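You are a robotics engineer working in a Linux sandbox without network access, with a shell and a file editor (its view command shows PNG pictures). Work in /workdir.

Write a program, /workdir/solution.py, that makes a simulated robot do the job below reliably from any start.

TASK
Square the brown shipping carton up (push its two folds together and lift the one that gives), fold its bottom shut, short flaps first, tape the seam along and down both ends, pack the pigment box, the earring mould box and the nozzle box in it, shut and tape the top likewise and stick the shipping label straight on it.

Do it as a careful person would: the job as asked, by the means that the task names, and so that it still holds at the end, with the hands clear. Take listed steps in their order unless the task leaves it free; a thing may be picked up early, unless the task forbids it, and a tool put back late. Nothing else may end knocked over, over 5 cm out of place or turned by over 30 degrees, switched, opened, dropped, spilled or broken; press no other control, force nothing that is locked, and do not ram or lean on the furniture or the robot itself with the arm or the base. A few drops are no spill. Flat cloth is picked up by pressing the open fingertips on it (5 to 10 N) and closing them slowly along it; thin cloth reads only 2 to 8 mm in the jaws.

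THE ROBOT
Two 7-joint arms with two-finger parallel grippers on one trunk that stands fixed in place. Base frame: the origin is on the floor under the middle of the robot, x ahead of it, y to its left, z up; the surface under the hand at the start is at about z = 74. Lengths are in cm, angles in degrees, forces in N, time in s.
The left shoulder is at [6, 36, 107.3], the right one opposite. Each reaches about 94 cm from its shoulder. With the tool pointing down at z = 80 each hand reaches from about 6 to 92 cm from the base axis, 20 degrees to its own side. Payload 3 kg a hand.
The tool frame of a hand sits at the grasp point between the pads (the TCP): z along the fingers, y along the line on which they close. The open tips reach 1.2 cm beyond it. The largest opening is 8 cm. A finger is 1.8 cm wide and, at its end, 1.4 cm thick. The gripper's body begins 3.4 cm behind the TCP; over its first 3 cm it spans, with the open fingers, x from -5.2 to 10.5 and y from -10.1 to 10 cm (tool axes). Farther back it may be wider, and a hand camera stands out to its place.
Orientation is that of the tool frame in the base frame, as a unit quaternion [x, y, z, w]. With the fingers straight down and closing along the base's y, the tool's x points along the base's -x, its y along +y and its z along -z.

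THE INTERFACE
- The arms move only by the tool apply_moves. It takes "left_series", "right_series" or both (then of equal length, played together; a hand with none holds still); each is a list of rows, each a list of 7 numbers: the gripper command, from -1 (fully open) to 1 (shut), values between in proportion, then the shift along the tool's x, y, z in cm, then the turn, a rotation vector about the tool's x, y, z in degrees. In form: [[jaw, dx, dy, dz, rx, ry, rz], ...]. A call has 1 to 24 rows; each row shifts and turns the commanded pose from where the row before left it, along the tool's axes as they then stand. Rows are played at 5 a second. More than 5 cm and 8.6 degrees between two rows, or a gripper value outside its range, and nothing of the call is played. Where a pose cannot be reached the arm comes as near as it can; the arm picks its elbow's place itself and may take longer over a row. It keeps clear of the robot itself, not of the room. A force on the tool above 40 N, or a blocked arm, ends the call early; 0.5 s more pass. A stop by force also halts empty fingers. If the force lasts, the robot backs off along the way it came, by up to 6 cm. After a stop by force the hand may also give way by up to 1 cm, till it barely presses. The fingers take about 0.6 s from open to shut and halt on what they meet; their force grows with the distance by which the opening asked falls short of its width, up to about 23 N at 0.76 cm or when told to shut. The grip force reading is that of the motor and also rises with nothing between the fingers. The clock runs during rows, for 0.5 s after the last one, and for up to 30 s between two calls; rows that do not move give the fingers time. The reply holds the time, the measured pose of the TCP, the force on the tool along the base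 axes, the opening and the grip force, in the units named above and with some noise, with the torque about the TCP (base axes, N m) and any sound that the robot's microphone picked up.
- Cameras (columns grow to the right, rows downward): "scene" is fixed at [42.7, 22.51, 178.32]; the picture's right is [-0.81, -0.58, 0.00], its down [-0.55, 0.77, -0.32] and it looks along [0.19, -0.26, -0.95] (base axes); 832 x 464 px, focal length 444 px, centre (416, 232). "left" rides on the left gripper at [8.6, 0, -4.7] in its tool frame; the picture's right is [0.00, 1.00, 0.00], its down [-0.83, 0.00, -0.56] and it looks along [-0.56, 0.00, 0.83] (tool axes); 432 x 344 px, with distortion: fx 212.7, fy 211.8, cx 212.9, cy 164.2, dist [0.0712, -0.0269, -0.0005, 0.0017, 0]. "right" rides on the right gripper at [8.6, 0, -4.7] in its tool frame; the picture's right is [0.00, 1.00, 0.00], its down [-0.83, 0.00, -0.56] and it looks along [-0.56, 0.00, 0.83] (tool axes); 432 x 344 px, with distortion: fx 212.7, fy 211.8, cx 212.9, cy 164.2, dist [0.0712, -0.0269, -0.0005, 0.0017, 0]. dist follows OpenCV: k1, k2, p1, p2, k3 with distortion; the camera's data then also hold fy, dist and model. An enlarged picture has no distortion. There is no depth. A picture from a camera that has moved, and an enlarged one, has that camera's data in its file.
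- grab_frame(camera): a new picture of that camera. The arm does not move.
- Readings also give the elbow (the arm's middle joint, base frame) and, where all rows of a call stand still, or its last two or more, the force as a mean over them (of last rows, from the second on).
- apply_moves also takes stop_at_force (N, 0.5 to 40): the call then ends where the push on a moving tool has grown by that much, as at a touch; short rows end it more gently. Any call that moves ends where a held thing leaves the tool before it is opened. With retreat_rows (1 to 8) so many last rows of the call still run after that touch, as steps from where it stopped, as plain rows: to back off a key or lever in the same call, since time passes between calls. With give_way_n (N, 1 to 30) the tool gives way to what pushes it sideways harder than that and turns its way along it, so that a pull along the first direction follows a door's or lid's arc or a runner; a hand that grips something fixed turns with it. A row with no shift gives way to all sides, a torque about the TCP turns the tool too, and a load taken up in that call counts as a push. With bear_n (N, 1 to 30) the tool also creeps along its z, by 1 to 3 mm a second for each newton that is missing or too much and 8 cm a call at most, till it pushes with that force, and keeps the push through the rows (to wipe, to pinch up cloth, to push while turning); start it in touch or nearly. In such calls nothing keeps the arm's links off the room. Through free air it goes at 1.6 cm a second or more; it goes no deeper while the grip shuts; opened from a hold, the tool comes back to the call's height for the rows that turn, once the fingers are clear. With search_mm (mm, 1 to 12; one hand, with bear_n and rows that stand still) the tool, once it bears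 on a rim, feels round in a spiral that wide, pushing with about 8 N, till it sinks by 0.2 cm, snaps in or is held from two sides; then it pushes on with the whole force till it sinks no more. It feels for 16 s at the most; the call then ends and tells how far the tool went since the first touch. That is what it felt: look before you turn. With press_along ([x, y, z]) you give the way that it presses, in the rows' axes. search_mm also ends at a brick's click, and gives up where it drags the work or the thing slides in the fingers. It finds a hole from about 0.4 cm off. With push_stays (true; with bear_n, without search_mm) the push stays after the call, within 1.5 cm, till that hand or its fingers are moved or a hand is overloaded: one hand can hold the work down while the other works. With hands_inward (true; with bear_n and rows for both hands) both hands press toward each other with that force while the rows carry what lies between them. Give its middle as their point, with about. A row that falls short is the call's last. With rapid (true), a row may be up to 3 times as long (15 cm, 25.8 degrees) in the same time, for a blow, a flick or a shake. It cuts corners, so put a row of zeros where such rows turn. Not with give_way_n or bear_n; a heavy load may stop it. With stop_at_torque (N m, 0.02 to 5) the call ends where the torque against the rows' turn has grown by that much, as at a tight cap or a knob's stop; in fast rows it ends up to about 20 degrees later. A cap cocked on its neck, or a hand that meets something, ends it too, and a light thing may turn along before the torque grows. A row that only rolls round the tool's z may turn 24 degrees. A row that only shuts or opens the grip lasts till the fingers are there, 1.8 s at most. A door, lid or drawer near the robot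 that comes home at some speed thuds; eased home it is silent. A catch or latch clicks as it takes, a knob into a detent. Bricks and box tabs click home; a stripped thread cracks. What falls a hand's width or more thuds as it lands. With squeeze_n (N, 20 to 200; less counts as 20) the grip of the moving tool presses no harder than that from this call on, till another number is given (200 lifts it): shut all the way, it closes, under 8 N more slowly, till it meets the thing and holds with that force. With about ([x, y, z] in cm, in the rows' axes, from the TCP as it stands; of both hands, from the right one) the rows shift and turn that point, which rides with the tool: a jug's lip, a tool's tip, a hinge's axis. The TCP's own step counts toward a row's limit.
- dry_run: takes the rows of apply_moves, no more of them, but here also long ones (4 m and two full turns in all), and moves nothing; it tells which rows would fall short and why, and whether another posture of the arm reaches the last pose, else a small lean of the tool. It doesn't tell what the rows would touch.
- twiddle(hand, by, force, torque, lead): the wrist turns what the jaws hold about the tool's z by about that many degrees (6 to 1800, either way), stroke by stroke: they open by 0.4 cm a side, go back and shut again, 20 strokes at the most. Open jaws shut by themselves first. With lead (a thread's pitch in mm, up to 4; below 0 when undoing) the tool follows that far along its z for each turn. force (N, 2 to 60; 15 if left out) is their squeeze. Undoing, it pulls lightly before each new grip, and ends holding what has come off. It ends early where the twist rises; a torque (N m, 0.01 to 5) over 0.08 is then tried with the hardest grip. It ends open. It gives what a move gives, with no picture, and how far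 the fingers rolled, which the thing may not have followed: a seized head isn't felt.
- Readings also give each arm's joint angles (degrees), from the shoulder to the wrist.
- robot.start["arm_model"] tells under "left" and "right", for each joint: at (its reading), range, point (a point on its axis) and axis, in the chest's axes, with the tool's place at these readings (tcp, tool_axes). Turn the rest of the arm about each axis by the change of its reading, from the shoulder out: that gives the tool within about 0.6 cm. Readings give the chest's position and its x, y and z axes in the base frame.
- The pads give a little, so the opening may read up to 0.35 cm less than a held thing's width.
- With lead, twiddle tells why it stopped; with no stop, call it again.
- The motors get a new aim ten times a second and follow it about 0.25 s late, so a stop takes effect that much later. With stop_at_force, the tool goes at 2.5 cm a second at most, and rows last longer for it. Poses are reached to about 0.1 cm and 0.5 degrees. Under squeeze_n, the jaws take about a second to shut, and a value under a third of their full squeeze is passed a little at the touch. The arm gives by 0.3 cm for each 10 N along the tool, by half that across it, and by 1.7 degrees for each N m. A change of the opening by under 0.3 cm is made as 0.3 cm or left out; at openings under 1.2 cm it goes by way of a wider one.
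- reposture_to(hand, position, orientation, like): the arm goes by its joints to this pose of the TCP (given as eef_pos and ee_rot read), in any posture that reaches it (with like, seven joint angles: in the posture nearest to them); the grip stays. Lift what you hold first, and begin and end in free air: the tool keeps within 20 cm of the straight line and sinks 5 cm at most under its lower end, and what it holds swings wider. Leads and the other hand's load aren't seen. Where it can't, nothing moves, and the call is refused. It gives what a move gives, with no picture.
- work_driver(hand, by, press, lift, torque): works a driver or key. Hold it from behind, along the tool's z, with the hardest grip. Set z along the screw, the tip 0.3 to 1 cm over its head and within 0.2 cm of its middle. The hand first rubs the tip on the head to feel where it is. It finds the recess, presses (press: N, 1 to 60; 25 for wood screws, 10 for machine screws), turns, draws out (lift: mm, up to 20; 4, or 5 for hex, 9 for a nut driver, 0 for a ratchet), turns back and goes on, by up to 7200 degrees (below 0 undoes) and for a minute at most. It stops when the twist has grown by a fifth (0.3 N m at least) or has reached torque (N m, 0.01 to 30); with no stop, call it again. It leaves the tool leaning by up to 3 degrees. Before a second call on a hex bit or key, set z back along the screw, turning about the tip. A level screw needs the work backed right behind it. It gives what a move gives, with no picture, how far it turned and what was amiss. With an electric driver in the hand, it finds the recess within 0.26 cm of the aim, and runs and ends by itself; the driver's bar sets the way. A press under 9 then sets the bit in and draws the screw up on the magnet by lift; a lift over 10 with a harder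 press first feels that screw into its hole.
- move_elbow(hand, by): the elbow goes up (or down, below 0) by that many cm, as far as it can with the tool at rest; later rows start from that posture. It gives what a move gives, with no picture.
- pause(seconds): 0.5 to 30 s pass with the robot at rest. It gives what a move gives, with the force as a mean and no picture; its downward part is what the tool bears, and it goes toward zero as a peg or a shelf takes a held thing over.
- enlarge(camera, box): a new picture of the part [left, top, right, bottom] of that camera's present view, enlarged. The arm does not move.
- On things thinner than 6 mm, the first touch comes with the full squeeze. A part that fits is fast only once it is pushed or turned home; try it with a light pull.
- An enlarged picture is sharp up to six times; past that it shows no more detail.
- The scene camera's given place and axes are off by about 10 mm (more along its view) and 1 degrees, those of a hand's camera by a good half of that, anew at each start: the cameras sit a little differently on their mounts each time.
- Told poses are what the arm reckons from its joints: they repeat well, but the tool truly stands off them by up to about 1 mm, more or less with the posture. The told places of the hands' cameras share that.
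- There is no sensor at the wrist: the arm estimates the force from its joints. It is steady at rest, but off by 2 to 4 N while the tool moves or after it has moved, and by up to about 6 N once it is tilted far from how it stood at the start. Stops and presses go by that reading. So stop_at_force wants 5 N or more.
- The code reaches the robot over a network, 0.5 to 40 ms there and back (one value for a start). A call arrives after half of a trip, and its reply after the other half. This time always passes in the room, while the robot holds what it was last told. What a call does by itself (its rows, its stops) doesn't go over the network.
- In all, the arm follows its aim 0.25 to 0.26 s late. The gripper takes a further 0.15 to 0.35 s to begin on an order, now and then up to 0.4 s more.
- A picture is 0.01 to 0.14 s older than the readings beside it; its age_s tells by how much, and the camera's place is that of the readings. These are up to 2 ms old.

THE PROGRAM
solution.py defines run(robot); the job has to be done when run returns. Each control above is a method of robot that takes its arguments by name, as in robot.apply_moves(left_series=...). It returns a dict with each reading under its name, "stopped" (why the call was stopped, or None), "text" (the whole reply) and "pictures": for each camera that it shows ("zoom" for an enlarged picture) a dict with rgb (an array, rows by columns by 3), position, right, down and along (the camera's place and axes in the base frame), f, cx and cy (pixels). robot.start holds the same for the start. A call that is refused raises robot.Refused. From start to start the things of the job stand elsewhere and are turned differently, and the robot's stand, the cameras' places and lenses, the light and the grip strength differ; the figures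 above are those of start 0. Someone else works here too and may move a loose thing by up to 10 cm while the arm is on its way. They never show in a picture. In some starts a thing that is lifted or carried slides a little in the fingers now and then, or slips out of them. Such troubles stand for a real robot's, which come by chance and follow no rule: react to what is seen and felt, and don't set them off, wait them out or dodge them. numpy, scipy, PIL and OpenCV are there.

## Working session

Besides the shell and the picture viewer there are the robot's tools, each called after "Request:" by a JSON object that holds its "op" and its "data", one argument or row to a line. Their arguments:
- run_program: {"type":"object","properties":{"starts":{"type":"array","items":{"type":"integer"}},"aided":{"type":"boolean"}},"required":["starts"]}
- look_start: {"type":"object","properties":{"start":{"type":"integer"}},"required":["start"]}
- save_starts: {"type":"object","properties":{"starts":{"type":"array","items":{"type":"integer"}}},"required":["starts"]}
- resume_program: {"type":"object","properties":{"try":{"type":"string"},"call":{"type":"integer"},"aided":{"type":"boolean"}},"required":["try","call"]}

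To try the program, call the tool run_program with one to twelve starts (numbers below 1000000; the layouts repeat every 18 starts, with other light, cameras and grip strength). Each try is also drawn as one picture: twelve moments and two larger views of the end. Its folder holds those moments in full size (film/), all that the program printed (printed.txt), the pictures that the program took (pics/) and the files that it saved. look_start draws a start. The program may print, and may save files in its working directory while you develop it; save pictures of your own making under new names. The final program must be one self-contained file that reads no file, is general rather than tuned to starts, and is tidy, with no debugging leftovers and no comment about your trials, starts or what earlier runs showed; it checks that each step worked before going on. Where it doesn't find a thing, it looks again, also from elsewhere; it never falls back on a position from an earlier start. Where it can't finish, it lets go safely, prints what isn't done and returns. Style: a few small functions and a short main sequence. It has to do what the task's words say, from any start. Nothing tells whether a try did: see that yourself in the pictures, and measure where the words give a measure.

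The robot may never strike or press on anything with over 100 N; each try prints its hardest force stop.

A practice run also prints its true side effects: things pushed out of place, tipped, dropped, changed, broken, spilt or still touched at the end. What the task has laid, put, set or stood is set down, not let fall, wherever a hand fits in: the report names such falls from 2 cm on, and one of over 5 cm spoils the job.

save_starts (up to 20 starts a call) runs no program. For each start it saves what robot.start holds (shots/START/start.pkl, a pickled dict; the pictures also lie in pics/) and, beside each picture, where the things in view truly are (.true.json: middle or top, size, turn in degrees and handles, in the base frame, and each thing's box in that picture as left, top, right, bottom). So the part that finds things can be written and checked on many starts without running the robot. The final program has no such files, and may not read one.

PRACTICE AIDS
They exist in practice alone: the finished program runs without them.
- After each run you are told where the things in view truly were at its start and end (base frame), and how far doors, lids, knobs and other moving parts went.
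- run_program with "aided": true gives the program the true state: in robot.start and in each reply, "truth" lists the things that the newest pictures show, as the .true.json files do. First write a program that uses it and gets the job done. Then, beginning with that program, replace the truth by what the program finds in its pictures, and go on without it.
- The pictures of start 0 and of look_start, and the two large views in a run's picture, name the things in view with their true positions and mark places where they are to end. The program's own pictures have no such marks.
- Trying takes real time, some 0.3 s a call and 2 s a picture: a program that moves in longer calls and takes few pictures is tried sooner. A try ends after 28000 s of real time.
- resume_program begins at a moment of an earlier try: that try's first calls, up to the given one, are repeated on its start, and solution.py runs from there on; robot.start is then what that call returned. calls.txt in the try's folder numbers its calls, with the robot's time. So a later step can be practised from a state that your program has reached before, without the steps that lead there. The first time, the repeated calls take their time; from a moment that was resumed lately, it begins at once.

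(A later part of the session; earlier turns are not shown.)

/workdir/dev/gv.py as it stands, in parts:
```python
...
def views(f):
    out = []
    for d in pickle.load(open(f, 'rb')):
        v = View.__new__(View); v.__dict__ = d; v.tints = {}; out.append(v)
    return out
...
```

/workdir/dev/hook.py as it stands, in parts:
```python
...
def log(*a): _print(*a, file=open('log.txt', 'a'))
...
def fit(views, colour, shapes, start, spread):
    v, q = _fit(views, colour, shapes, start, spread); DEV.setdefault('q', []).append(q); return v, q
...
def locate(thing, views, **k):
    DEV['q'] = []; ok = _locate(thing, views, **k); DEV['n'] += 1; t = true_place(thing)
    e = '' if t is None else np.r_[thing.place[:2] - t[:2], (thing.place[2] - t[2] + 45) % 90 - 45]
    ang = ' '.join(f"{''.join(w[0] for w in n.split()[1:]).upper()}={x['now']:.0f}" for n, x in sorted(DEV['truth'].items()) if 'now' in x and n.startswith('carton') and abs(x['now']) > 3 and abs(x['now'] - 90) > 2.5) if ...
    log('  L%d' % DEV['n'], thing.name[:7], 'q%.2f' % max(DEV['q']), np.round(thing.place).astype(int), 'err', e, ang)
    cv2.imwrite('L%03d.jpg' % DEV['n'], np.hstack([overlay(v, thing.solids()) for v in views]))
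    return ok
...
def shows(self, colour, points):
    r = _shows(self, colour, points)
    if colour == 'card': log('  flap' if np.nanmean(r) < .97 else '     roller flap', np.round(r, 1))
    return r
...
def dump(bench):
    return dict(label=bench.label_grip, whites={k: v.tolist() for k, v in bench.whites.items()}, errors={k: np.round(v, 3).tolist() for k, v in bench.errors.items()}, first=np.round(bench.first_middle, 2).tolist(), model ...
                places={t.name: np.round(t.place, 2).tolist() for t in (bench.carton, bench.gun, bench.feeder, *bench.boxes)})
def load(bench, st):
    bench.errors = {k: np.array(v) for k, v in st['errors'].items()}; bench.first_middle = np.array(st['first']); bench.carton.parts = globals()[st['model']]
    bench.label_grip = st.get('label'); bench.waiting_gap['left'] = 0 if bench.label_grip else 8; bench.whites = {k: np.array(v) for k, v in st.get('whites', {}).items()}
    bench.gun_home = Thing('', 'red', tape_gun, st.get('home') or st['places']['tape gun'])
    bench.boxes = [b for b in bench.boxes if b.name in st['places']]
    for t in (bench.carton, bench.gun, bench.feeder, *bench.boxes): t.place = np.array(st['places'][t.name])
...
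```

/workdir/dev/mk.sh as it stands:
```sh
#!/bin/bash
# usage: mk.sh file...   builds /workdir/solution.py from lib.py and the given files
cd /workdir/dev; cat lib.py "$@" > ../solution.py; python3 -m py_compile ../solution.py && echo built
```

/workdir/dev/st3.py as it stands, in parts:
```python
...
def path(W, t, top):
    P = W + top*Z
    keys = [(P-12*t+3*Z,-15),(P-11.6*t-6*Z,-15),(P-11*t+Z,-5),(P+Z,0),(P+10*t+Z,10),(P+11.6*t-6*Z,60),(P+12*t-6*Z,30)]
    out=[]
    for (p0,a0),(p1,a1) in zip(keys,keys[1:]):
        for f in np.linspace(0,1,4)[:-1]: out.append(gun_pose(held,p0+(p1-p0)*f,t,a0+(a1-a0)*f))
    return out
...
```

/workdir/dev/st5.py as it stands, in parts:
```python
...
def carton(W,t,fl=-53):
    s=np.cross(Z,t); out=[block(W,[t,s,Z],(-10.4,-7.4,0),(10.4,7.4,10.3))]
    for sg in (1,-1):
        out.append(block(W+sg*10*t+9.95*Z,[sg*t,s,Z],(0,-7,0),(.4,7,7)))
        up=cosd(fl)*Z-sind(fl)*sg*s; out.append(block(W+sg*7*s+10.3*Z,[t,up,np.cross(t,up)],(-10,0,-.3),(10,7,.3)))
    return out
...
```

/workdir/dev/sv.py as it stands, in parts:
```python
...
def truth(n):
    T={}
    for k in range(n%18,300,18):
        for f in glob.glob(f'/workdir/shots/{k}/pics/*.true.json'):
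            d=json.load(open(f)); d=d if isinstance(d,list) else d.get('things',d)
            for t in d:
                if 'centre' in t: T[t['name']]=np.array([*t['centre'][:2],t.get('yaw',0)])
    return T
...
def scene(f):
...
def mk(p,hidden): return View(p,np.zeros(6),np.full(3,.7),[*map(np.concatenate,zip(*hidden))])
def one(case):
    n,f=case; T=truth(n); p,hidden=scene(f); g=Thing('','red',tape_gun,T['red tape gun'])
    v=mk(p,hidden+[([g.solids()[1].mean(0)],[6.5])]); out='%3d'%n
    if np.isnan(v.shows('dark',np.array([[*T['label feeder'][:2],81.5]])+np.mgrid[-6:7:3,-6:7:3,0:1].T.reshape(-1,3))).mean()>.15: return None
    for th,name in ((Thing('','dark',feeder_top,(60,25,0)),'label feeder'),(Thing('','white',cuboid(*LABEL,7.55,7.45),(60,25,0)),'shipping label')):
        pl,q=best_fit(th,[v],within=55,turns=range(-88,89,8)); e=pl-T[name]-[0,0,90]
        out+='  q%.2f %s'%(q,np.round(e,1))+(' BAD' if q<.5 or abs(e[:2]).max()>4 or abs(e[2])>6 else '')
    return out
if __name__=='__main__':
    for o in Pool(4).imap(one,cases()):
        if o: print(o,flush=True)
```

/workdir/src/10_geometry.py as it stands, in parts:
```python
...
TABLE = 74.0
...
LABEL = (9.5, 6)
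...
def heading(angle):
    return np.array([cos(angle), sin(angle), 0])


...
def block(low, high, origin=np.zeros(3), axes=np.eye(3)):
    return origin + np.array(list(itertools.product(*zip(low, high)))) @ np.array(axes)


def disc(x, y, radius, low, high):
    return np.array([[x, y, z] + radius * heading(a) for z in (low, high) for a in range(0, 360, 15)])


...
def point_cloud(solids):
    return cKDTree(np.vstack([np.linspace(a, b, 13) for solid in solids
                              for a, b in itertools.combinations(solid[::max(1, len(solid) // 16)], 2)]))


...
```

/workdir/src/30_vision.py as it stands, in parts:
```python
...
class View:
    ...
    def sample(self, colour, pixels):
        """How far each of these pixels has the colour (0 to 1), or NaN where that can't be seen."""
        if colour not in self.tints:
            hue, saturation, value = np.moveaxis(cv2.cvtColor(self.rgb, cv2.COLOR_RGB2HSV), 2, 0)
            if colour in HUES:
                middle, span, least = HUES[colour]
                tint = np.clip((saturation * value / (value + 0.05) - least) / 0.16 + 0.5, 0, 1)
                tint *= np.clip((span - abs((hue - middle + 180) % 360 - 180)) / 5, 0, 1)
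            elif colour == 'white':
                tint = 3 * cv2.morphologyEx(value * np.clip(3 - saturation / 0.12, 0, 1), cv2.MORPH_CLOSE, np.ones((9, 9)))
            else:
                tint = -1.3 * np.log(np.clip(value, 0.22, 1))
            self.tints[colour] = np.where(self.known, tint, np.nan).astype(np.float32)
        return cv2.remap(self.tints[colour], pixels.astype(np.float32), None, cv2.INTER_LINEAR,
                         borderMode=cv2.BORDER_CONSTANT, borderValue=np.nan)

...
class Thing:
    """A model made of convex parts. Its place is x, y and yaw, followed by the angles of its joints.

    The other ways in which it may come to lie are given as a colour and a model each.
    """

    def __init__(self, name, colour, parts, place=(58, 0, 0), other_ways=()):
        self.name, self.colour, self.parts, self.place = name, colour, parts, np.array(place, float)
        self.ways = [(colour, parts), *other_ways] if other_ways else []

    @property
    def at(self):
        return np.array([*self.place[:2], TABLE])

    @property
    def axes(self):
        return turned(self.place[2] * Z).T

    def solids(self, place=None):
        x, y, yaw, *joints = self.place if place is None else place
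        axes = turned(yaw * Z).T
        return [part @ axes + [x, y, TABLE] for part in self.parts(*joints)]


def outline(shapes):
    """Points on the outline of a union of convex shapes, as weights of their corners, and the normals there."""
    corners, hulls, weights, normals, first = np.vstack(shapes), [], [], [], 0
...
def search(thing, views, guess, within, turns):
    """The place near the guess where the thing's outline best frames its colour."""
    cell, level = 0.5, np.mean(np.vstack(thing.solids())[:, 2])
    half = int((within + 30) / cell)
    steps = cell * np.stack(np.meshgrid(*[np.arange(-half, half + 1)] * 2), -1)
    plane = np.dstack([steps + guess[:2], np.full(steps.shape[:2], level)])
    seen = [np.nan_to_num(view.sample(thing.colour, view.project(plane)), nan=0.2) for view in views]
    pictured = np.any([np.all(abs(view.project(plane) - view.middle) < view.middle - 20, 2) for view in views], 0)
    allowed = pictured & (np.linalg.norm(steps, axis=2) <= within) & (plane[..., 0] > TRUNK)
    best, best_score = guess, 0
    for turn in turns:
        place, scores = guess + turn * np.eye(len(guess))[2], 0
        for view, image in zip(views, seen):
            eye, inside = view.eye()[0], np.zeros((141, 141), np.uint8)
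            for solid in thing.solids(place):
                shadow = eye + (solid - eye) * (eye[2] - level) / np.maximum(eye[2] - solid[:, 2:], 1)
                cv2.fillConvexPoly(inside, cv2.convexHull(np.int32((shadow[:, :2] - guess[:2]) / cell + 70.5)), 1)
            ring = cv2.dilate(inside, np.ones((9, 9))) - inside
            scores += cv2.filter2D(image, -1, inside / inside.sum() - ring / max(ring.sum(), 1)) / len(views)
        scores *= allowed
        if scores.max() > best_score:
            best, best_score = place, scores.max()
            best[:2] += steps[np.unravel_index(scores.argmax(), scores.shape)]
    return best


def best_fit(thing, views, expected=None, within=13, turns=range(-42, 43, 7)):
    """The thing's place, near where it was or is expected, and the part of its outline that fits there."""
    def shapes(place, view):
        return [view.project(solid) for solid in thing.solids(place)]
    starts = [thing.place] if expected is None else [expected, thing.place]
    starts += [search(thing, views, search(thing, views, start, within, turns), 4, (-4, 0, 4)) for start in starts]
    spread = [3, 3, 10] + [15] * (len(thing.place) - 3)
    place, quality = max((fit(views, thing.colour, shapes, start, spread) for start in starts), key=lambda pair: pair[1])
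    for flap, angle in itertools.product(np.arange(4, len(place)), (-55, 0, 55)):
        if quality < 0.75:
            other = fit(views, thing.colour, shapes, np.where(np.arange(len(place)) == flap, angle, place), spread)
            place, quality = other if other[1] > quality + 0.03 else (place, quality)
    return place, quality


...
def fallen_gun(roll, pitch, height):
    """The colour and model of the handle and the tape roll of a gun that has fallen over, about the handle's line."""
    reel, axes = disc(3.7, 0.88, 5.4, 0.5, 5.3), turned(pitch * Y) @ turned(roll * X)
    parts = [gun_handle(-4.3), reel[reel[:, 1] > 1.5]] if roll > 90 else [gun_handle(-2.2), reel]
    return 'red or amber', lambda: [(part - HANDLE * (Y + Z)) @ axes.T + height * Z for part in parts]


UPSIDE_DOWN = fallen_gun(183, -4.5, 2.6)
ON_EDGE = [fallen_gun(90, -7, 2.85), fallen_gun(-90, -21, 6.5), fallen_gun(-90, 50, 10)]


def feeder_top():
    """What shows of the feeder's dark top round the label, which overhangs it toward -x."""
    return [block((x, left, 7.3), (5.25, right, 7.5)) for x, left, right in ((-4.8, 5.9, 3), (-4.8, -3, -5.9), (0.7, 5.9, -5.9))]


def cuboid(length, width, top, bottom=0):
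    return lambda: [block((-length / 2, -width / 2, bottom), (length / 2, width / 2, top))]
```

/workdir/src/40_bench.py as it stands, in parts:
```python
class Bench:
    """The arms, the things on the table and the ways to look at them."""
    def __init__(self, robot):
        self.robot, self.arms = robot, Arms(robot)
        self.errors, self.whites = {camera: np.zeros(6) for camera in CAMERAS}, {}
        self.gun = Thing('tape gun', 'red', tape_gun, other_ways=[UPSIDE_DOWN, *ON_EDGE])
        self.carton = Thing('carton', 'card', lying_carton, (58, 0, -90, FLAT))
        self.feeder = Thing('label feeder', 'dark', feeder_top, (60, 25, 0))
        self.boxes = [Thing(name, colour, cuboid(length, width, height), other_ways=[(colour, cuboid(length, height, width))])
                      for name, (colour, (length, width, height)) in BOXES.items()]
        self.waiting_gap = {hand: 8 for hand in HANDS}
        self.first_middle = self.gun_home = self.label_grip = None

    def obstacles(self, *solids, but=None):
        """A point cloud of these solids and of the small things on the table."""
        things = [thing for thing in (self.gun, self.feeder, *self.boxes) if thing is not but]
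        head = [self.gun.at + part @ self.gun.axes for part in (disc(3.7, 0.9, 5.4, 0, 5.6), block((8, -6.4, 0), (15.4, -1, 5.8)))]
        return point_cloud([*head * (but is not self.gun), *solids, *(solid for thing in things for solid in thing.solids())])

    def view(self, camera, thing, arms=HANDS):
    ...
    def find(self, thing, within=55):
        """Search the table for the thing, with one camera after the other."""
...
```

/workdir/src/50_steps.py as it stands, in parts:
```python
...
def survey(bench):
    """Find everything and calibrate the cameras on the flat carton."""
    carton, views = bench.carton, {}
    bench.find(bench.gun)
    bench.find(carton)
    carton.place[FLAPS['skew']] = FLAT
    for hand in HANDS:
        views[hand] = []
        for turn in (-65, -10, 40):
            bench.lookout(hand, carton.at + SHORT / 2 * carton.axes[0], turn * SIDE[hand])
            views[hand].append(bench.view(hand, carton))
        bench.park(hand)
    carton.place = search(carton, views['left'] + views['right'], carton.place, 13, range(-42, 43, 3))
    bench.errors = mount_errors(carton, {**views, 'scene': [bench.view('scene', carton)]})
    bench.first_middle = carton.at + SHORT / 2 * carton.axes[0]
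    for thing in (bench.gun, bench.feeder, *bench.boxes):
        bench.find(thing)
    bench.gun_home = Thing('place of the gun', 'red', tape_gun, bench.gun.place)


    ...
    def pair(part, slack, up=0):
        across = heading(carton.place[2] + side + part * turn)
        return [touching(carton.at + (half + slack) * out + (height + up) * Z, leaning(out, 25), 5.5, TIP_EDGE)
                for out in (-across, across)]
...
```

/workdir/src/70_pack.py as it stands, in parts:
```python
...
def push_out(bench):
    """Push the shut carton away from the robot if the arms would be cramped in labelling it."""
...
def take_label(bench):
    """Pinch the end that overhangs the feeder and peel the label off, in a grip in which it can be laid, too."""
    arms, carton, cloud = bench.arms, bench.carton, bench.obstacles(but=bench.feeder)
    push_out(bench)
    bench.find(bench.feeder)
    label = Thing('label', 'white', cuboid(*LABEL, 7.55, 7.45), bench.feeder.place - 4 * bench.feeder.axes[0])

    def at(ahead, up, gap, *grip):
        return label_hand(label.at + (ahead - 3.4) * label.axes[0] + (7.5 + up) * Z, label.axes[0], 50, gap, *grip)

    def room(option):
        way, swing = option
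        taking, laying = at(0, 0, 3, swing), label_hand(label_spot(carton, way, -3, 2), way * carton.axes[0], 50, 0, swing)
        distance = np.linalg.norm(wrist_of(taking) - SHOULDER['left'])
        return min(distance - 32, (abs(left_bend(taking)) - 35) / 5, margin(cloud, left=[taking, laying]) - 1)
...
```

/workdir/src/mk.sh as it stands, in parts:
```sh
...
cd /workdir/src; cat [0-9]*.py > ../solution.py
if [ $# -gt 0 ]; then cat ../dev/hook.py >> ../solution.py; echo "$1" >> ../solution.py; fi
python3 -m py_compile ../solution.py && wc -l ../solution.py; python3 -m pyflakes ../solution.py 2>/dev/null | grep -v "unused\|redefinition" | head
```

```bash
cd /workdir && python3 - <<'E'
import sys; sys.path.insert(0,'dev'); from ed import sub
sub('30', '''    The other ways in which it may come to lie are given as a colour and a model each.
    """

    def __init__(self, name, colour, parts, place=(58, 0, 0), other_ways=()):
        self.name, self.colour, self.parts, self.place = name, colour, parts, np.array(place, float)
''', '''    The other ways in which it may come to lie are given as a colour and a model each. The rest are parts
    of another colour, which only count as obstacles.
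    """

    def __init__(self, name, colour, parts, place=(58, 0, 0), other_ways=(), rest=()):
        self.name, self.colour, self.parts, self.place, self.rest = name, colour, parts, np.array(place, float), rest
''')
sub('30', '''        return [part @ axes + [x, y, TABLE] for part in self.parts(*joints)]
''', '''        return [part @ axes + [x, y, TABLE] for part in self.parts(*joints)]

    def bulk(self):
        return self.solids() + [self.at + part @ self.axes for part in self.rest]
''')
sub('30', '''def feeder_top():
    """What shows of the feeder's dark top round the label, which overhangs it toward -x."""
    return [block((x, left, 7.3), (5.25, right, 7.5)) for x, left, right in ((-4.8, 5.9, 3), (-4.8, -3, -5.9), (0.7, 5.9, -5.9))]


''', '')
sub('30', '''fallen_gun(-90, 50, 10)]
''', '''fallen_gun(-90, 50, 10)]
GUN_HEAD = [disc(3.7, 0.9, 5.4, 0, 5.6), block((8, -6.4, 0), (15.4, -1, 5.8))]
FEEDER_TOP = [block((-0.8, side, 7.3), (9.25, 0, 7.5)) for side in (5.9, -5.9)]     # about the label, which overhangs it
''')
sub('40', "other_ways=[UPSIDE_DOWN, *ON_EDGE])", "other_ways=[UPSIDE_DOWN, *ON_EDGE], rest=GUN_HEAD)")
sub('40', "self.feeder = Thing('label feeder', 'dark', feeder_top, (60, 25, 0))", "self.label = Thing('label', 'white', cuboid(*LABEL, 7.55, 7.45), (60, 25, 0), rest=FEEDER_TOP)")
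sub('40', '''        things = [thing for thing in (self.gun, self.feeder, *self.boxes) if thing is not but]
        head = [self.gun.at + part @ self.gun.axes for part in (disc(3.7, 0.9, 5.4, 0, 5.6), block((8, -6.4, 0), (15.4, -1, 5.8)))]
        return point_cloud([*head * (but is not self.gun), *solids, *(solid for thing in things for solid in thing.solids())])
''', '''        things = [thing for thing in (self.gun, self.label, *self.boxes) if thing is not but]
        return point_cloud([*solids, *(solid for thing in things for solid in thing.bulk())])
''')
sub('50', "(bench.gun, bench.feeder, *bench.boxes)", "(bench.gun, bench.label, *bench.boxes)")
sub('70', '''    arms, carton, cloud = bench.arms, bench.carton, bench.obstacles(but=bench.feeder)
    push_out(bench)
    bench.find(bench.feeder)
    label = Thing('label', 'white', cuboid(*LABEL, 7.55, 7.45), bench.feeder.place - 4 * bench.feeder.axes[0])
''', '''    arms, carton, label, cloud = bench.arms, bench.carton, bench.label, bench.obstacles(but=bench.label)
    push_out(bench)
    bench.find(label, 15)
''')
sub('30', '''            elif colour == 'white':
                tint = 3 * cv2.morphologyEx(value * np.clip(3 - saturation / 0.12, 0, 1), cv2.MORPH_CLOSE, np.ones((9, 9)))
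            else:
                tint = -1.3 * np.log(np.clip(value, 0.22, 1))
''', '''            else:
                tint = 3 * cv2.morphologyEx(value * np.clip(3 - saturation / 0.12, 0, 1), cv2.MORPH_CLOSE, np.ones((9, 9)))
''')
sub('30', '''        """How far each of these pixels has the colour (0 to 1), or NaN where that can't be seen."""''', '''        """How far each of these pixels has the colour (one of the hues, or white), or NaN where that can't be seen."""''')
sub('30', '''    """The place near the guess where the thing's outline best frames its colour."""''', '''    """Places near the guess where the thing's outline frames its colour, the best first."""''')
sub('30', '''    best, best_score = guess, 0
    for turn in turns:
        place, scores = guess + turn * np.eye(len(guess))[2], 0
        for view, image in zip(views, seen):
            eye, inside = view.eye()[0], np.zeros((141, 141), np.uint8)
            for solid in thing.solids(place):
                shadow = eye + (solid - eye) * (eye[2] - level) / np.maximum(eye[2] - solid[:, 2:], 1)
                cv2.fillConvexPoly(inside, cv2.convexHull(np.int32((shadow[:, :2] - guess[:2]) / cell + 70.5)), 1)
            ring = cv2.dilate(inside, np.ones((9, 9))) - inside
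            scores += cv2.filter2D(image, -1, inside / inside.sum() - ring / max(ring.sum(), 1)) / len(views)
        scores *= allowed
        if scores.max() > best_score:
            best, best_score = place, scores.max()
            best[:2] += steps[np.unravel_index(scores.argmax(), scores.shape)]
    return best
''', '''    places, scores = guess + np.outer(turns, np.eye(len(guess))[2]), np.zeros((len(turns), *allowed.shape))
    for (place, score), (view, image) in itertools.product(zip(places, scores), zip(views, seen)):
        eye, inside = view.eye()[0], np.zeros((141, 141), np.uint8)
        for solid in thing.solids(place):
            shadow = eye + (solid - eye) * (eye[2] - level) / np.maximum(eye[2] - solid[:, 2:], 1)
            cv2.fillConvexPoly(inside, cv2.convexHull(np.int32((shadow[:, :2] - guess[:2]) / cell + 70.5)), 1)
        ring = cv2.dilate(inside, np.ones((9, 9))) - inside
        score += allowed * cv2.filter2D(image, -1, inside / inside.sum() - ring / max(ring.sum(), 1))
    while scores.max() > 0:
        turn, row, column = np.unravel_index(scores.argmax(), scores.shape)
        yield np.r_[guess[:2] + steps[row, column], places[turn, 2:]]
        scores *= np.linalg.norm(steps - steps[row, column], axis=2) > 10
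''')
sub('30', '''    starts = [thing.place] if expected is None else [expected, thing.place]
    starts += [search(thing, views, search(thing, views, start, within, turns), 4, (-4, 0, 4)) for start in starts]
    spread = [3, 3, 10] + [15] * (len(thing.place) - 3)
    place, quality = max((fit(views, thing.colour, shapes, start, spread) for start in starts), key=lambda pair: pair[1])
    for flap, angle in itertools.product(np.arange(4, len(place)), (-55, 0, 55)):
        if quality < 0.75:
            other = fit(views, thing.colour, shapes, np.where(np.arange(len(place)) == flap, angle, place), spread)
            place, quality = other if other[1] > quality + 0.03 else (place, quality)
    return place, quality
''', '''
    def fit_from(start):
        return fit(views, thing.colour, shapes, start, [3, 3, 10] + [15] * (len(start) - 3))

    def candidates(start, first, last):
        for rough in itertools.islice(search(thing, views, start, within, turns), first, last):
            yield next(search(thing, views, rough, 4, (-4, 0, 4)), rough)
    starts = [thing.place] if expected is None else [expected, thing.place]
    starts += [found for start in starts for found in candidates(start, 0, 1)]
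    place, quality = max(map(fit_from, starts), key=lambda pair: pair[1])
    other_flaps = (np.r_[place[:flap], angle, place[flap + 1:]] for flap in range(4, len(place)) for angle in (-55, 0, 55))
    others = itertools.chain(candidates(thing.place, 1, 1 + within // 15), other_flaps)
    while quality < 0.75 and (start := next(others, None)) is not None:
        other = fit_from(start)
        place, quality = other if other[1] > quality + 0.03 else (place, quality)
    return place, quality
''')
sub('50', "carton.place = search(carton, views['left'] + views['right'], carton.place, 13, range(-42, 43, 3))", "carton.place = next(search(carton, views['left'] + views['right'], carton.place, 13, range(-42, 43, 3)))")
import re
s=open('dev/hook.py').read()
s=s.replace("bench.feeder","bench.label").replace("    bench.boxes = [b for b in bench.boxes if","    if 'label feeder' in st['places']: f = np.array(st['places']['label feeder']); st['places']['label'] = f - 4 * heading(f[2])\n    bench.boxes = [b for b in bench.boxes if")
open('dev/hook.py','w').write(s)
s=open('dev/sv.py').read()
a=s.index("def one"); b=s.index("if __name__")
s=s[:a]+'''def one(case):
    n,f=case; T=truth(n); p,hidden=scene(f); out='%3d'%n
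    class R: start=pickle.load(open('/workdir/shots/0/start.pkl','rb'))
    b=Bench(R)
    for th,name in ((b.gun,'red tape gun'),(b.carton,'brown shipping carton'),(b.label,'shipping label'),*[(x,x.name) for x in b.boxes]):
        g=Thing('','red',tape_gun,T['red tape gun'])
        v=mk(p,hidden+[([g.solids()[1].mean(0)],[6.5])]*(th is not b.gun))
        t=T[name]+[0,0,90*(th is b.label)]; pts=np.vstack(th.solids(np.r_[t,th.place[3:]]))
        if np.isnan(v.shows('white',pts)).mean()>.3: out+='   -  '; continue
        ok=locate(th,[v],within=55,turns=range(-176,181,8) if th is b.gun else range(-88,89,8)); e=th.place[:3]-t; e[2]=(e[2]+90)%180-90 if th in b.boxes else e[2]
        q=best_fit(th,[v],within=1,turns=[0])[1]
        out+=' q%.2f'%q+(' BAD %s %s'%(name,e) if not ok or abs(e[:2]).max()>4.5 or abs(e[2])>7 else '')+('(side)' if th.ways and th.parts is not th.ways[0][1] else '')
    return out
'''+s[b:].replace('Pool(4)','Pool(2)')
open('dev/sv.py','w').write(s)
E
time OMP_NUM_THREADS=1 python3 dev/sv.py > /tmp/sv.txt; wc -l /tmp/sv.txt; grep "BAD\|side\|q0\.[0-7]" /tmp/sv.txt
```

```text
91 /tmp/sv.txt
  3 q0.92 q0.92 q1.00 q0.71 q0.87 q0.88
  7 q0.95 q0.88 q0.92 q0.88 q0.79(side) q0.85
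 15 q0.95 q0.92 q1.00 q1.00 q0.79 q0.85
110 q0.94 q0.90 q1.00 q0.87 q0.90 q0.72
119 q0.98 q0.91 q1.00 q0.76 q0.87 q0.92
221 q1.00 q1.00 q0.92 q0.73 q0.88 q0.88
253 q1.00 q1.00 q1.00 q0.82 q0.89(side) q0.96
201 q0.96 q0.90 q1.00 q0.97 q0.87 q0.92 BAD nozzle box [ 0.11 -0.24  7.22]
202   -   q1.00 q1.00 q0.77 q0.87 q0.92
203   -   q0.82 q1.00 q0.75(side) q0.64 q0.68
204   -   q0.99 q1.00 q0.91 q0.63 q0.84
205   -   q0.91   -   q0.86 q0.72 q0.84
210   -   q0.85   -   q1.00 q0.88 q0.60
211 q0.22 BAD red tape gun [ -5.6 -12.7   2. ] q1.00 q1.00 q0.90 q0.87 q0.88
213 q0.97 q0.95   -   q0.83 q0.67 q0.83
219   -   q1.00   -   q1.00 q0.79 q1.00
221   -   q0.99   -   q0.73 q0.92 q0.88
223 q0.92   -   q1.00 q0.86 q0.71 q0.89
224 q0.94   -   q0.44 BAD shipping label [ 47.66 -12.88  24.85] q0.88 q1.00 q0.94
233   -   q0.99   -   q0.84 q1.00 q0.64
236   -   q0.92 q0.04 BAD shipping label [  2.7 -10.4  12. ] q0.87 q0.87 q0.96
240 q0.90 q0.90   -   q0.91 q0.93 q0.73
243   -   q0.95   -   q1.00 q1.00 q0.60
250   -   q0.91   -   q1.00 q0.72 q0.87
real	1m33.038s
user	3m1.615s
sys	0m1.451s
```

```bash
cd /workdir; ls; ls src dev; wc -l src/*.py; cat src/mk.sh
```

```text
__pycache__
dev
log.txt
pics
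runs
shots
solution.py
src
src_bak15
start0
dev:
W.pkl
arms2.py
c1.py
cal.py
e1.py
e10.py
e11.py
e12.py
e13.py
e14.py
e15.py
e16.py
e17.py
e18.py
e19.py
e2.py
e20.py
e21.py
e22.py
e23.py
e24.py
e25.py
e3.py
e4.py
e5.py
e6.py
e7.py
e8.py
e9.py
ed.py
ex.py
f1.py
fake.py
fl.py
from.sh
g1.py
ghost.py
gs.py
gunlib.py
gv.py
gv2.py
hook.py
ikstudy.py
kin.py
l1.py
lab.py
lay2.py
layouts.py
lays.py
lib.py
log.txt
mk.sh
mont.py
off.py
p1.py
picks.py
plan.py
s1.py
s2.py
s3.py
st2.py
st3.py
st4.py
st5.py
step.py
steps.py
sum.py
sv.py
t1.py
tc.py
tc2.py
tc3.py
tc4.py
tf.py
tg.py
tg2.py
tk.py
tl.py
tl2.py
tl3.py
tl4.py
tl5.py
tl6.py
tl7.py
tl8.py
tp.py
tq.py
tr.py
tv.py
tv2.py
tv3.py
tv4.py
tw.py
tw2.py
tw3.py
tw4.py
v1.py
vt.py
wall.py
x1.py
x2.py
xrun.sh
y1.py
y2.py
y3.py
y4.py
y5.py
y6.py
z1.py

src:
10_geometry.py
20_motion.py
30_vision.py
40_bench.py
50_steps.py
60_tape.py
70_pack.py
90_main.py
mk.sh
  192 src/10_geometry.py
  127 src/20_motion.py
  288 src/30_vision.py
   96 src/40_bench.py
  294 src/50_steps.py
  231 src/60_tape.py
  204 src/70_pack.py
   60 src/90_main.py
 1492 total
#!/bin/bash
# mk.sh            : final build
# mk.sh 'python'   : dev build with hooks and that line appended
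cd /workdir/src; cat [0-9]*.py > ../solution.py
if [ $# -gt 0 ]; then cat ../dev/hook.py >> ../solution.py; echo "$1" >> ../solution.py; fi
python3 -m py_compile ../solution.py && wc -l ../solution.py; python3 -m pyflakes ../solution.py 2>/dev/null | grep -v "unused\|redefinition" | head
```

```bash
cd /workdir; cat src/10_geometry.py src/20_motion.py
```

```text
"""Squares up, folds, tapes, packs and labels a shipping carton with two arms.

Lengths are in cm and angles in degrees. The scene camera tells roughly where things are; the
hand cameras, calibrated on the flat carton, measure them by fitting models to their outlines.
"""
import contextlib
import itertools
import re
from collections import namedtuple

import cv2
import numpy as np
from scipy.spatial import cKDTree
from scipy.spatial.transform import Rotation

X, Y, Z = np.eye(3)
TABLE = 74.0
HANDS = ('left', 'right')
CAMERAS = (*HANDS, 'scene')
SIDE = {'left': 1, 'right': -1}
SHOULDER = {'left': np.array([6, 36, 107.3]), 'right': np.array([6, -36, 107.3])}
CAMERA = np.array([8.6, 0, -4.7])       # in the tool frame, as are the next two
TIP = np.array([0, 0, 1.2])
TIP_EDGE = np.array([-0.9, 0, 1.2])
REACH = (22.5, 71.2)                    # least and most, from the shoulder to the wrist
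SAFE = TABLE + 33                       # hands travel at this height
TRUNK = 27                              # what is seen nearer than this x belongs to the robot
TRIES = 6

LONG, SHORT, FLAP, CARD = 20.0, 14.0, 7.1, 0.36
HALF_WALL = 5.05                        # of a long wall; the short ones are one card lower at each end
FLAT = 2                                # the skew of the flat carton
FLAPS = {'skew': 3, 'right': 4, 'far': 5, 'left': 6, 'near': 7}     # where these angles stand in the carton's place
UPRIGHT = [0, 0, 0, 130, 0, 50, -45]    # joints, elbow up and tool down
CLAMPING = {'left': [30, 40, 0, 110, 120, 60], 'right': [0, 45, 0, 100, 70, 95]}    # joints, hands facing each other
TAPING = [-50, 45, 65, 90, 0, 75, 65]   # joints, the right elbow out of the left arm's way
TIPPING = (245, 335)                    # the hands' roll before and after they tip the carton up
HANDLE = np.array([-4.2, -1.77, 2.9])   # where the tape gun is gripped, in its own frame
ROLLER = np.array([14.15, -5.05, 2.9])
DEEPEST = 7.0                           # a hand's TCP gets no nearer than this to the table inside the carton
LABEL = (9.5, 6)
BOXES = {'pigment box': ('yellow', (9, 4.5, 3.5)), 'earring mould box': ('teal', (8.5, 4.8, 3)),
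         'nozzle box': ('red', (7, 4, 2.8))}

Pose = namedtuple('Pose', 'at axes gap')


class Trouble(Exception):
    """A step did not go as planned."""


def require(condition, complaint):
    if not condition:
        raise Trouble(complaint)


# ---------------------------------------------------------------------------------- geometry

def sin(angle):
    return np.sin(np.radians(angle))


def cos(angle):
    return np.cos(np.radians(angle))


def unit(vector):
    return vector / max(np.linalg.norm(vector), 1e-9)


def heading(angle):
    return np.array([cos(angle), sin(angle), 0])


def bearing(vector):
    return np.degrees(np.arctan2(vector[1], vector[0]))


def turned(vector):
    """The rotation matrix of a rotation vector."""
    return Rotation.from_rotvec(vector, degrees=True).as_matrix()


def turn_of(matrix):
    return Rotation.from_matrix(matrix).as_rotvec(degrees=True)


def frame(z, x):
    z = unit(z)
    x = unit(x - z * (x @ z))
    return np.column_stack([x, np.cross(z, x), z])


def leaning(side, angle=0):
    """Tool axes pointing down, with the camera on the given side and the wrist leaning that way."""
    return frame(-cos(angle) * Z - sin(angle) * side, side)


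def touching(point, axes, gap, tip=TIP):
    return Pose(point - axes @ tip, axes, gap)


def shifted(pose, by):
    return pose._replace(at=pose.at + by)


def block(low, high, origin=np.zeros(3), axes=np.eye(3)):
    return origin + np.array(list(itertools.product(*zip(low, high)))) @ np.array(axes)


def disc(x, y, radius, low, high):
    return np.array([[x, y, z] + radius * heading(a) for z in (low, high) for a in range(0, 360, 15)])


def wrist_of(pose):
    return pose.at - 20.7 * pose.axes[:, 2]


def arm_spheres(hand, pose):
    """Centres and radii of spheres round the hand and forearm, and the wrist's distance from the shoulder."""
    parts = [(0, side * (pose.gap / 2 + 0.7), z, 1.0) for side in (1, -1) for z in (0.3, -1, -2.3)]
    parts += [(0, y, z, 2.5) for y in (-7.8, -4, 0, 4, 7.8) for z in (-5.8, -8.5)]
    parts += [(9, 0, -6.9, 2.5), (5, 0, -9, 2), (-4, 0, -6.4, 2.2)] + [(0, 0, z, 5.2) for z in (-14, -19, -24)]
    parts = np.array(parts)
    wrist = wrist_of(pose) + 8.8 * frame(pose.axes[:, 2], SHOULDER[hand] - wrist_of(pose))[:, 0]
    stretch = np.linalg.norm(SHOULDER[hand] - wrist)
    up, _, back = frame(SHOULDER[hand] - wrist, Z).T
    bend = np.arccos(min(1, (stretch ** 2 + 39.3 ** 2 - 32.7 ** 2) / (2 * 39.3 * stretch)))
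    forearm = wrist + np.outer([0, 7, 14, 21, 28], np.cos(bend) * back + np.sin(bend) * up)
    bulge = forearm[:2] + 8 * SIDE[hand] * unit(np.cross(back, pose.axes[:, 2]))
    return np.vstack([pose.at + parts[:, :3] @ pose.axes.T, bulge, forearm]), np.r_[parts[:, 3], 5, 4, [6] * 5], stretch


def spare_reach(hand, pose):
    stretch = arm_spheres(hand, pose)[2]
    return min(stretch - REACH[0], REACH[1] - stretch)


def drawn_in(hand, pose):
    """The pose, nearer to the shoulder if the arm would be stretched there."""
    return shifted(pose, unit(SHOULDER[hand] - wrist_of(pose)) * max(0, arm_spheres(hand, pose)[2] + 1.5 - REACH[1]))


def above(hand, pose, up):
    return drawn_in(hand, shifted(pose, up * Z))


def raised(hand, pose):
    return above(hand, pose, max(0, SAFE - pose.at[2]))


def flat(pose):
    return pose.axes[2, 2] > -0.6


def left_bend(pose):
    """By what angle the left tool points to the left of its arm; a flat tool can't lie in line with the arm."""
    return (bearing(pose.axes[:, 2]) - bearing(wrist_of(pose) - SHOULDER['left']) + 180) % 360 - 180


def attitude(hand, pose):
    """The tool's lean (a rotation vector's x and y), its heading, and how far that is from the wrist's dead zone."""
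    lean = unit(np.cross(-Z, pose.axes[:, 2])) * np.degrees(np.arccos(min(1, -pose.axes[2, 2])))
    dead = bearing(wrist_of(pose) - SHOULDER[hand]) - 45 * SIDE[hand]
    twist = (bearing(turned(-lean) @ pose.axes[:, 0]) - dead) % 360
    return lean + Z * (dead + twist), min(twist, 360 - twist)


def point_cloud(solids):
    return cKDTree(np.vstack([np.linspace(a, b, 13) for solid in solids
                              for a, b in itertools.combinations(solid[::max(1, len(solid) // 16)], 2)]))


def margin(cloud, **poses):
    """The least room that these poses (hand=list) leave to the cloud and to the limit of the arm's reach."""
    least = np.inf
    for hand in poses:
        for pose in poses[hand]:
            centres, radii, _ = arm_spheres(hand, pose)
            least = min(least, spare_reach(hand, pose), np.min(cloud.query(centres)[0] - radii))
    return least


def access(cloud, hand, pose):
    """The least room that the hand has on its way down to the pose, that of its wrist to turn included."""
    way = [pose, *(above(hand, pose, up) for up in (4, 8, 16))]
    return min(margin(cloud, **{hand: way}), (attitude(hand, pose)[1] - 25) / 5)


def choose(options, room, enough=1.0):
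    """The first option that has enough room, or else the roomiest."""
    return max(options, key=lambda option: min(room(option), enough))

# ------------------------------------------------------------------------------------ motion

def blend(hand, first, last):
    """Tool axes on the way between two poses, never twisting through the wrist's dead zone."""
    turn = turn_of(first.axes.T @ last.axes)
    if flat(first) or flat(last) or np.linalg.norm(turn) < 15:
        return lambda part: first.axes @ turned(part * turn)

    def axes_at(part, start=attitude(hand, first)[0], end=attitude(hand, last)[0]):
        now = start + part * (end - start)
        return turned(now * [1, 1, 0]) @ leaning(heading(now[2]))
    return axes_at


class Arms:
    """Moves the hands through poses in the base frame and keeps the latest readings."""

    def __init__(self, robot):
        self.robot, self.readings, self.sounds = robot, robot.start, []
        self.aim = {hand: self.pose(hand) for hand in HANDS}

    def pose(self, hand):
        axes = Rotation.from_quat(self.readings[hand + '_ee_rot']).as_matrix()
        return Pose(np.array(self.readings[hand + '_eef_pos']), axes, self.readings[hand + '_finger_gap'])

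    def holds(self, hand):
        return self.aim[hand].gap == 0 and self.pose(hand).gap > 1.2

    def contorted(self, hand):
        return flat(self.pose(hand)) or abs(self.readings[hand + '_joint angles'][2]) > 50

    def settle(self, *hands):
        """Take the measured pose as the one from which the next rows count."""
        for hand in hands:
            self.aim[hand] = self.pose(hand)._replace(gap=self.aim[hand].gap)

    def note(self, reply):
        self.readings = reply
        for line in re.findall('heard: (.*)', reply['text']):
            self.sounds += re.findall(r'\w+', line)

    def wait(self, seconds):
        self.note(self.robot.pause(seconds=seconds))

    def move(self, step=4.0, hold=0, left=None, right=None, **options):
        """Lead the hands in step through their poses, and rest at the end for so many rows."""
        ways = {hand: [self.aim[hand]] + ([way] if isinstance(way, Pose) else list(way))
                for hand, way in zip(HANDS, (left, right)) if way is not None}
        paths = {hand: [] for hand in ways}
        for i in range(1, max(map(len, ways.values()), default=0)):
            legs = {hand: (way[min(i - 1, len(way) - 1)], way[min(i, len(way) - 1)]) for hand, way in ways.items()}
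            axes = {hand: blend(hand, a, b) for hand, (a, b) in legs.items()}
            swing = max(np.linalg.norm(turn_of(at(part).T @ at(part + 0.1)))
                        for at in axes.values() for part in (0, 0.45, 0.9)) * 10
            length = max(np.linalg.norm(b.at - a.at) for a, b in legs.values())
            count = max(1, int(np.ceil(max(length / step, swing / 7.5) - 1e-6)))
            for hand, (a, b) in legs.items():
                paths[hand] += [Pose(a.at + part * (b.at - a.at), axes[hand](part), b.gap)
                                for part in np.arange(1, count + 1) / count]
        paths = {hand: path + path[-1:] * hold for hand, path in paths.items()}
        while any(paths.values()):
            played = self.play({hand: path[:24] for hand, path in paths.items()}, options)
            paths = {hand: path[played:] for hand, path in paths.items()}

    def play(self, paths, options):
        """Send one call; gives the number of rows played, since a row that falls a little short ends it."""
        series = {}
        for hand, path in paths.items():
            series[hand + '_series'] = [
                [float(np.clip(1 - b.gap / 4, -1, 1)), *map(float, a.axes.T @ (b.at - a.at)),
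                 *map(float, turn_of(a.axes.T @ b.axes))] for a, b in zip([self.aim[hand]] + path, path)]
        self.note(self.robot.apply_moves(**series, **options))
        stopped = self.readings['stopped']
        short = dict(re.findall(r'(\w+) hand out of reach\D*(\d+)', self.readings['text']))
        played = min(map(int, short.values()), default=24)
        self.aim.update({hand: path[:played][-1] for hand, path in paths.items()})
        misses = [np.linalg.norm(self.pose(hand).at - self.aim[hand].at) for hand in short]
        self.settle(*(paths if stopped else short))
        require(not stopped, f'a move was stopped: {stopped}')
        require(max(misses, default=0) < 0.95, 'a hand could not get where it had to')
        return played

    def grip(self, hand, gap, **options):
        self.move(**{hand: self.aim[hand]._replace(gap=gap)}, hold=4, **options)
        return self.pose(hand).gap

    def rise(self, *hands):
        self.move(**{hand: raised(hand, self.aim[hand]) for hand in hands if self.aim[hand].at[2] < SAFE - 3})

    def travel(self, **goals):
        """Go up, across and down to these poses."""
        self.rise(*goals)
        self.move(hold=1, **{hand: [raised(hand, pose), pose] for hand, pose in goals.items()})
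        self.settle(*goals)

    def reposture(self, hand, pose, like):
        """Go by the joints to a pose in free air, in the posture nearest to these angles."""
        require(self.pose(hand).at[2] > SAFE - 10, f'the {hand} hand does not come free')
        self.note(self.robot.reposture_to(hand=hand, position=pose.at.tolist(), like=like,
                                          orientation=Rotation.from_matrix(pose.axes).as_quat().tolist()))
        self.settle(hand)

    def retire(self, **goals):
        """Travel to poses in free air and take the usual posture there, with the elbow up."""
        if_possible = contextlib.suppress(Trouble, self.robot.Refused)
        for _ in range(8):
            with if_possible:
                self.rise(*goals)
        with if_possible:
            for hand in filter(self.contorted, goals):
                self.reposture(hand, goals[hand], UPRIGHT)
        with if_possible:
            self.travel(**goals)
        for hand, pose in goals.items():
            self.reposture(hand, pose, UPRIGHT)


def both(pairs):
    """A list of (left, right) poses as the arguments of Arms.move."""
    return dict(zip(HANDS, map(list, zip(*pairs))))


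def viewpoint(target, side, distance, slope):
    """The pose from which a hand's camera looks down at the target from that side."""
    return touching(target + distance * (cos(slope) * side + sin(slope) * Z), leaning(side, 56 - slope), 8, CAMERA)
```

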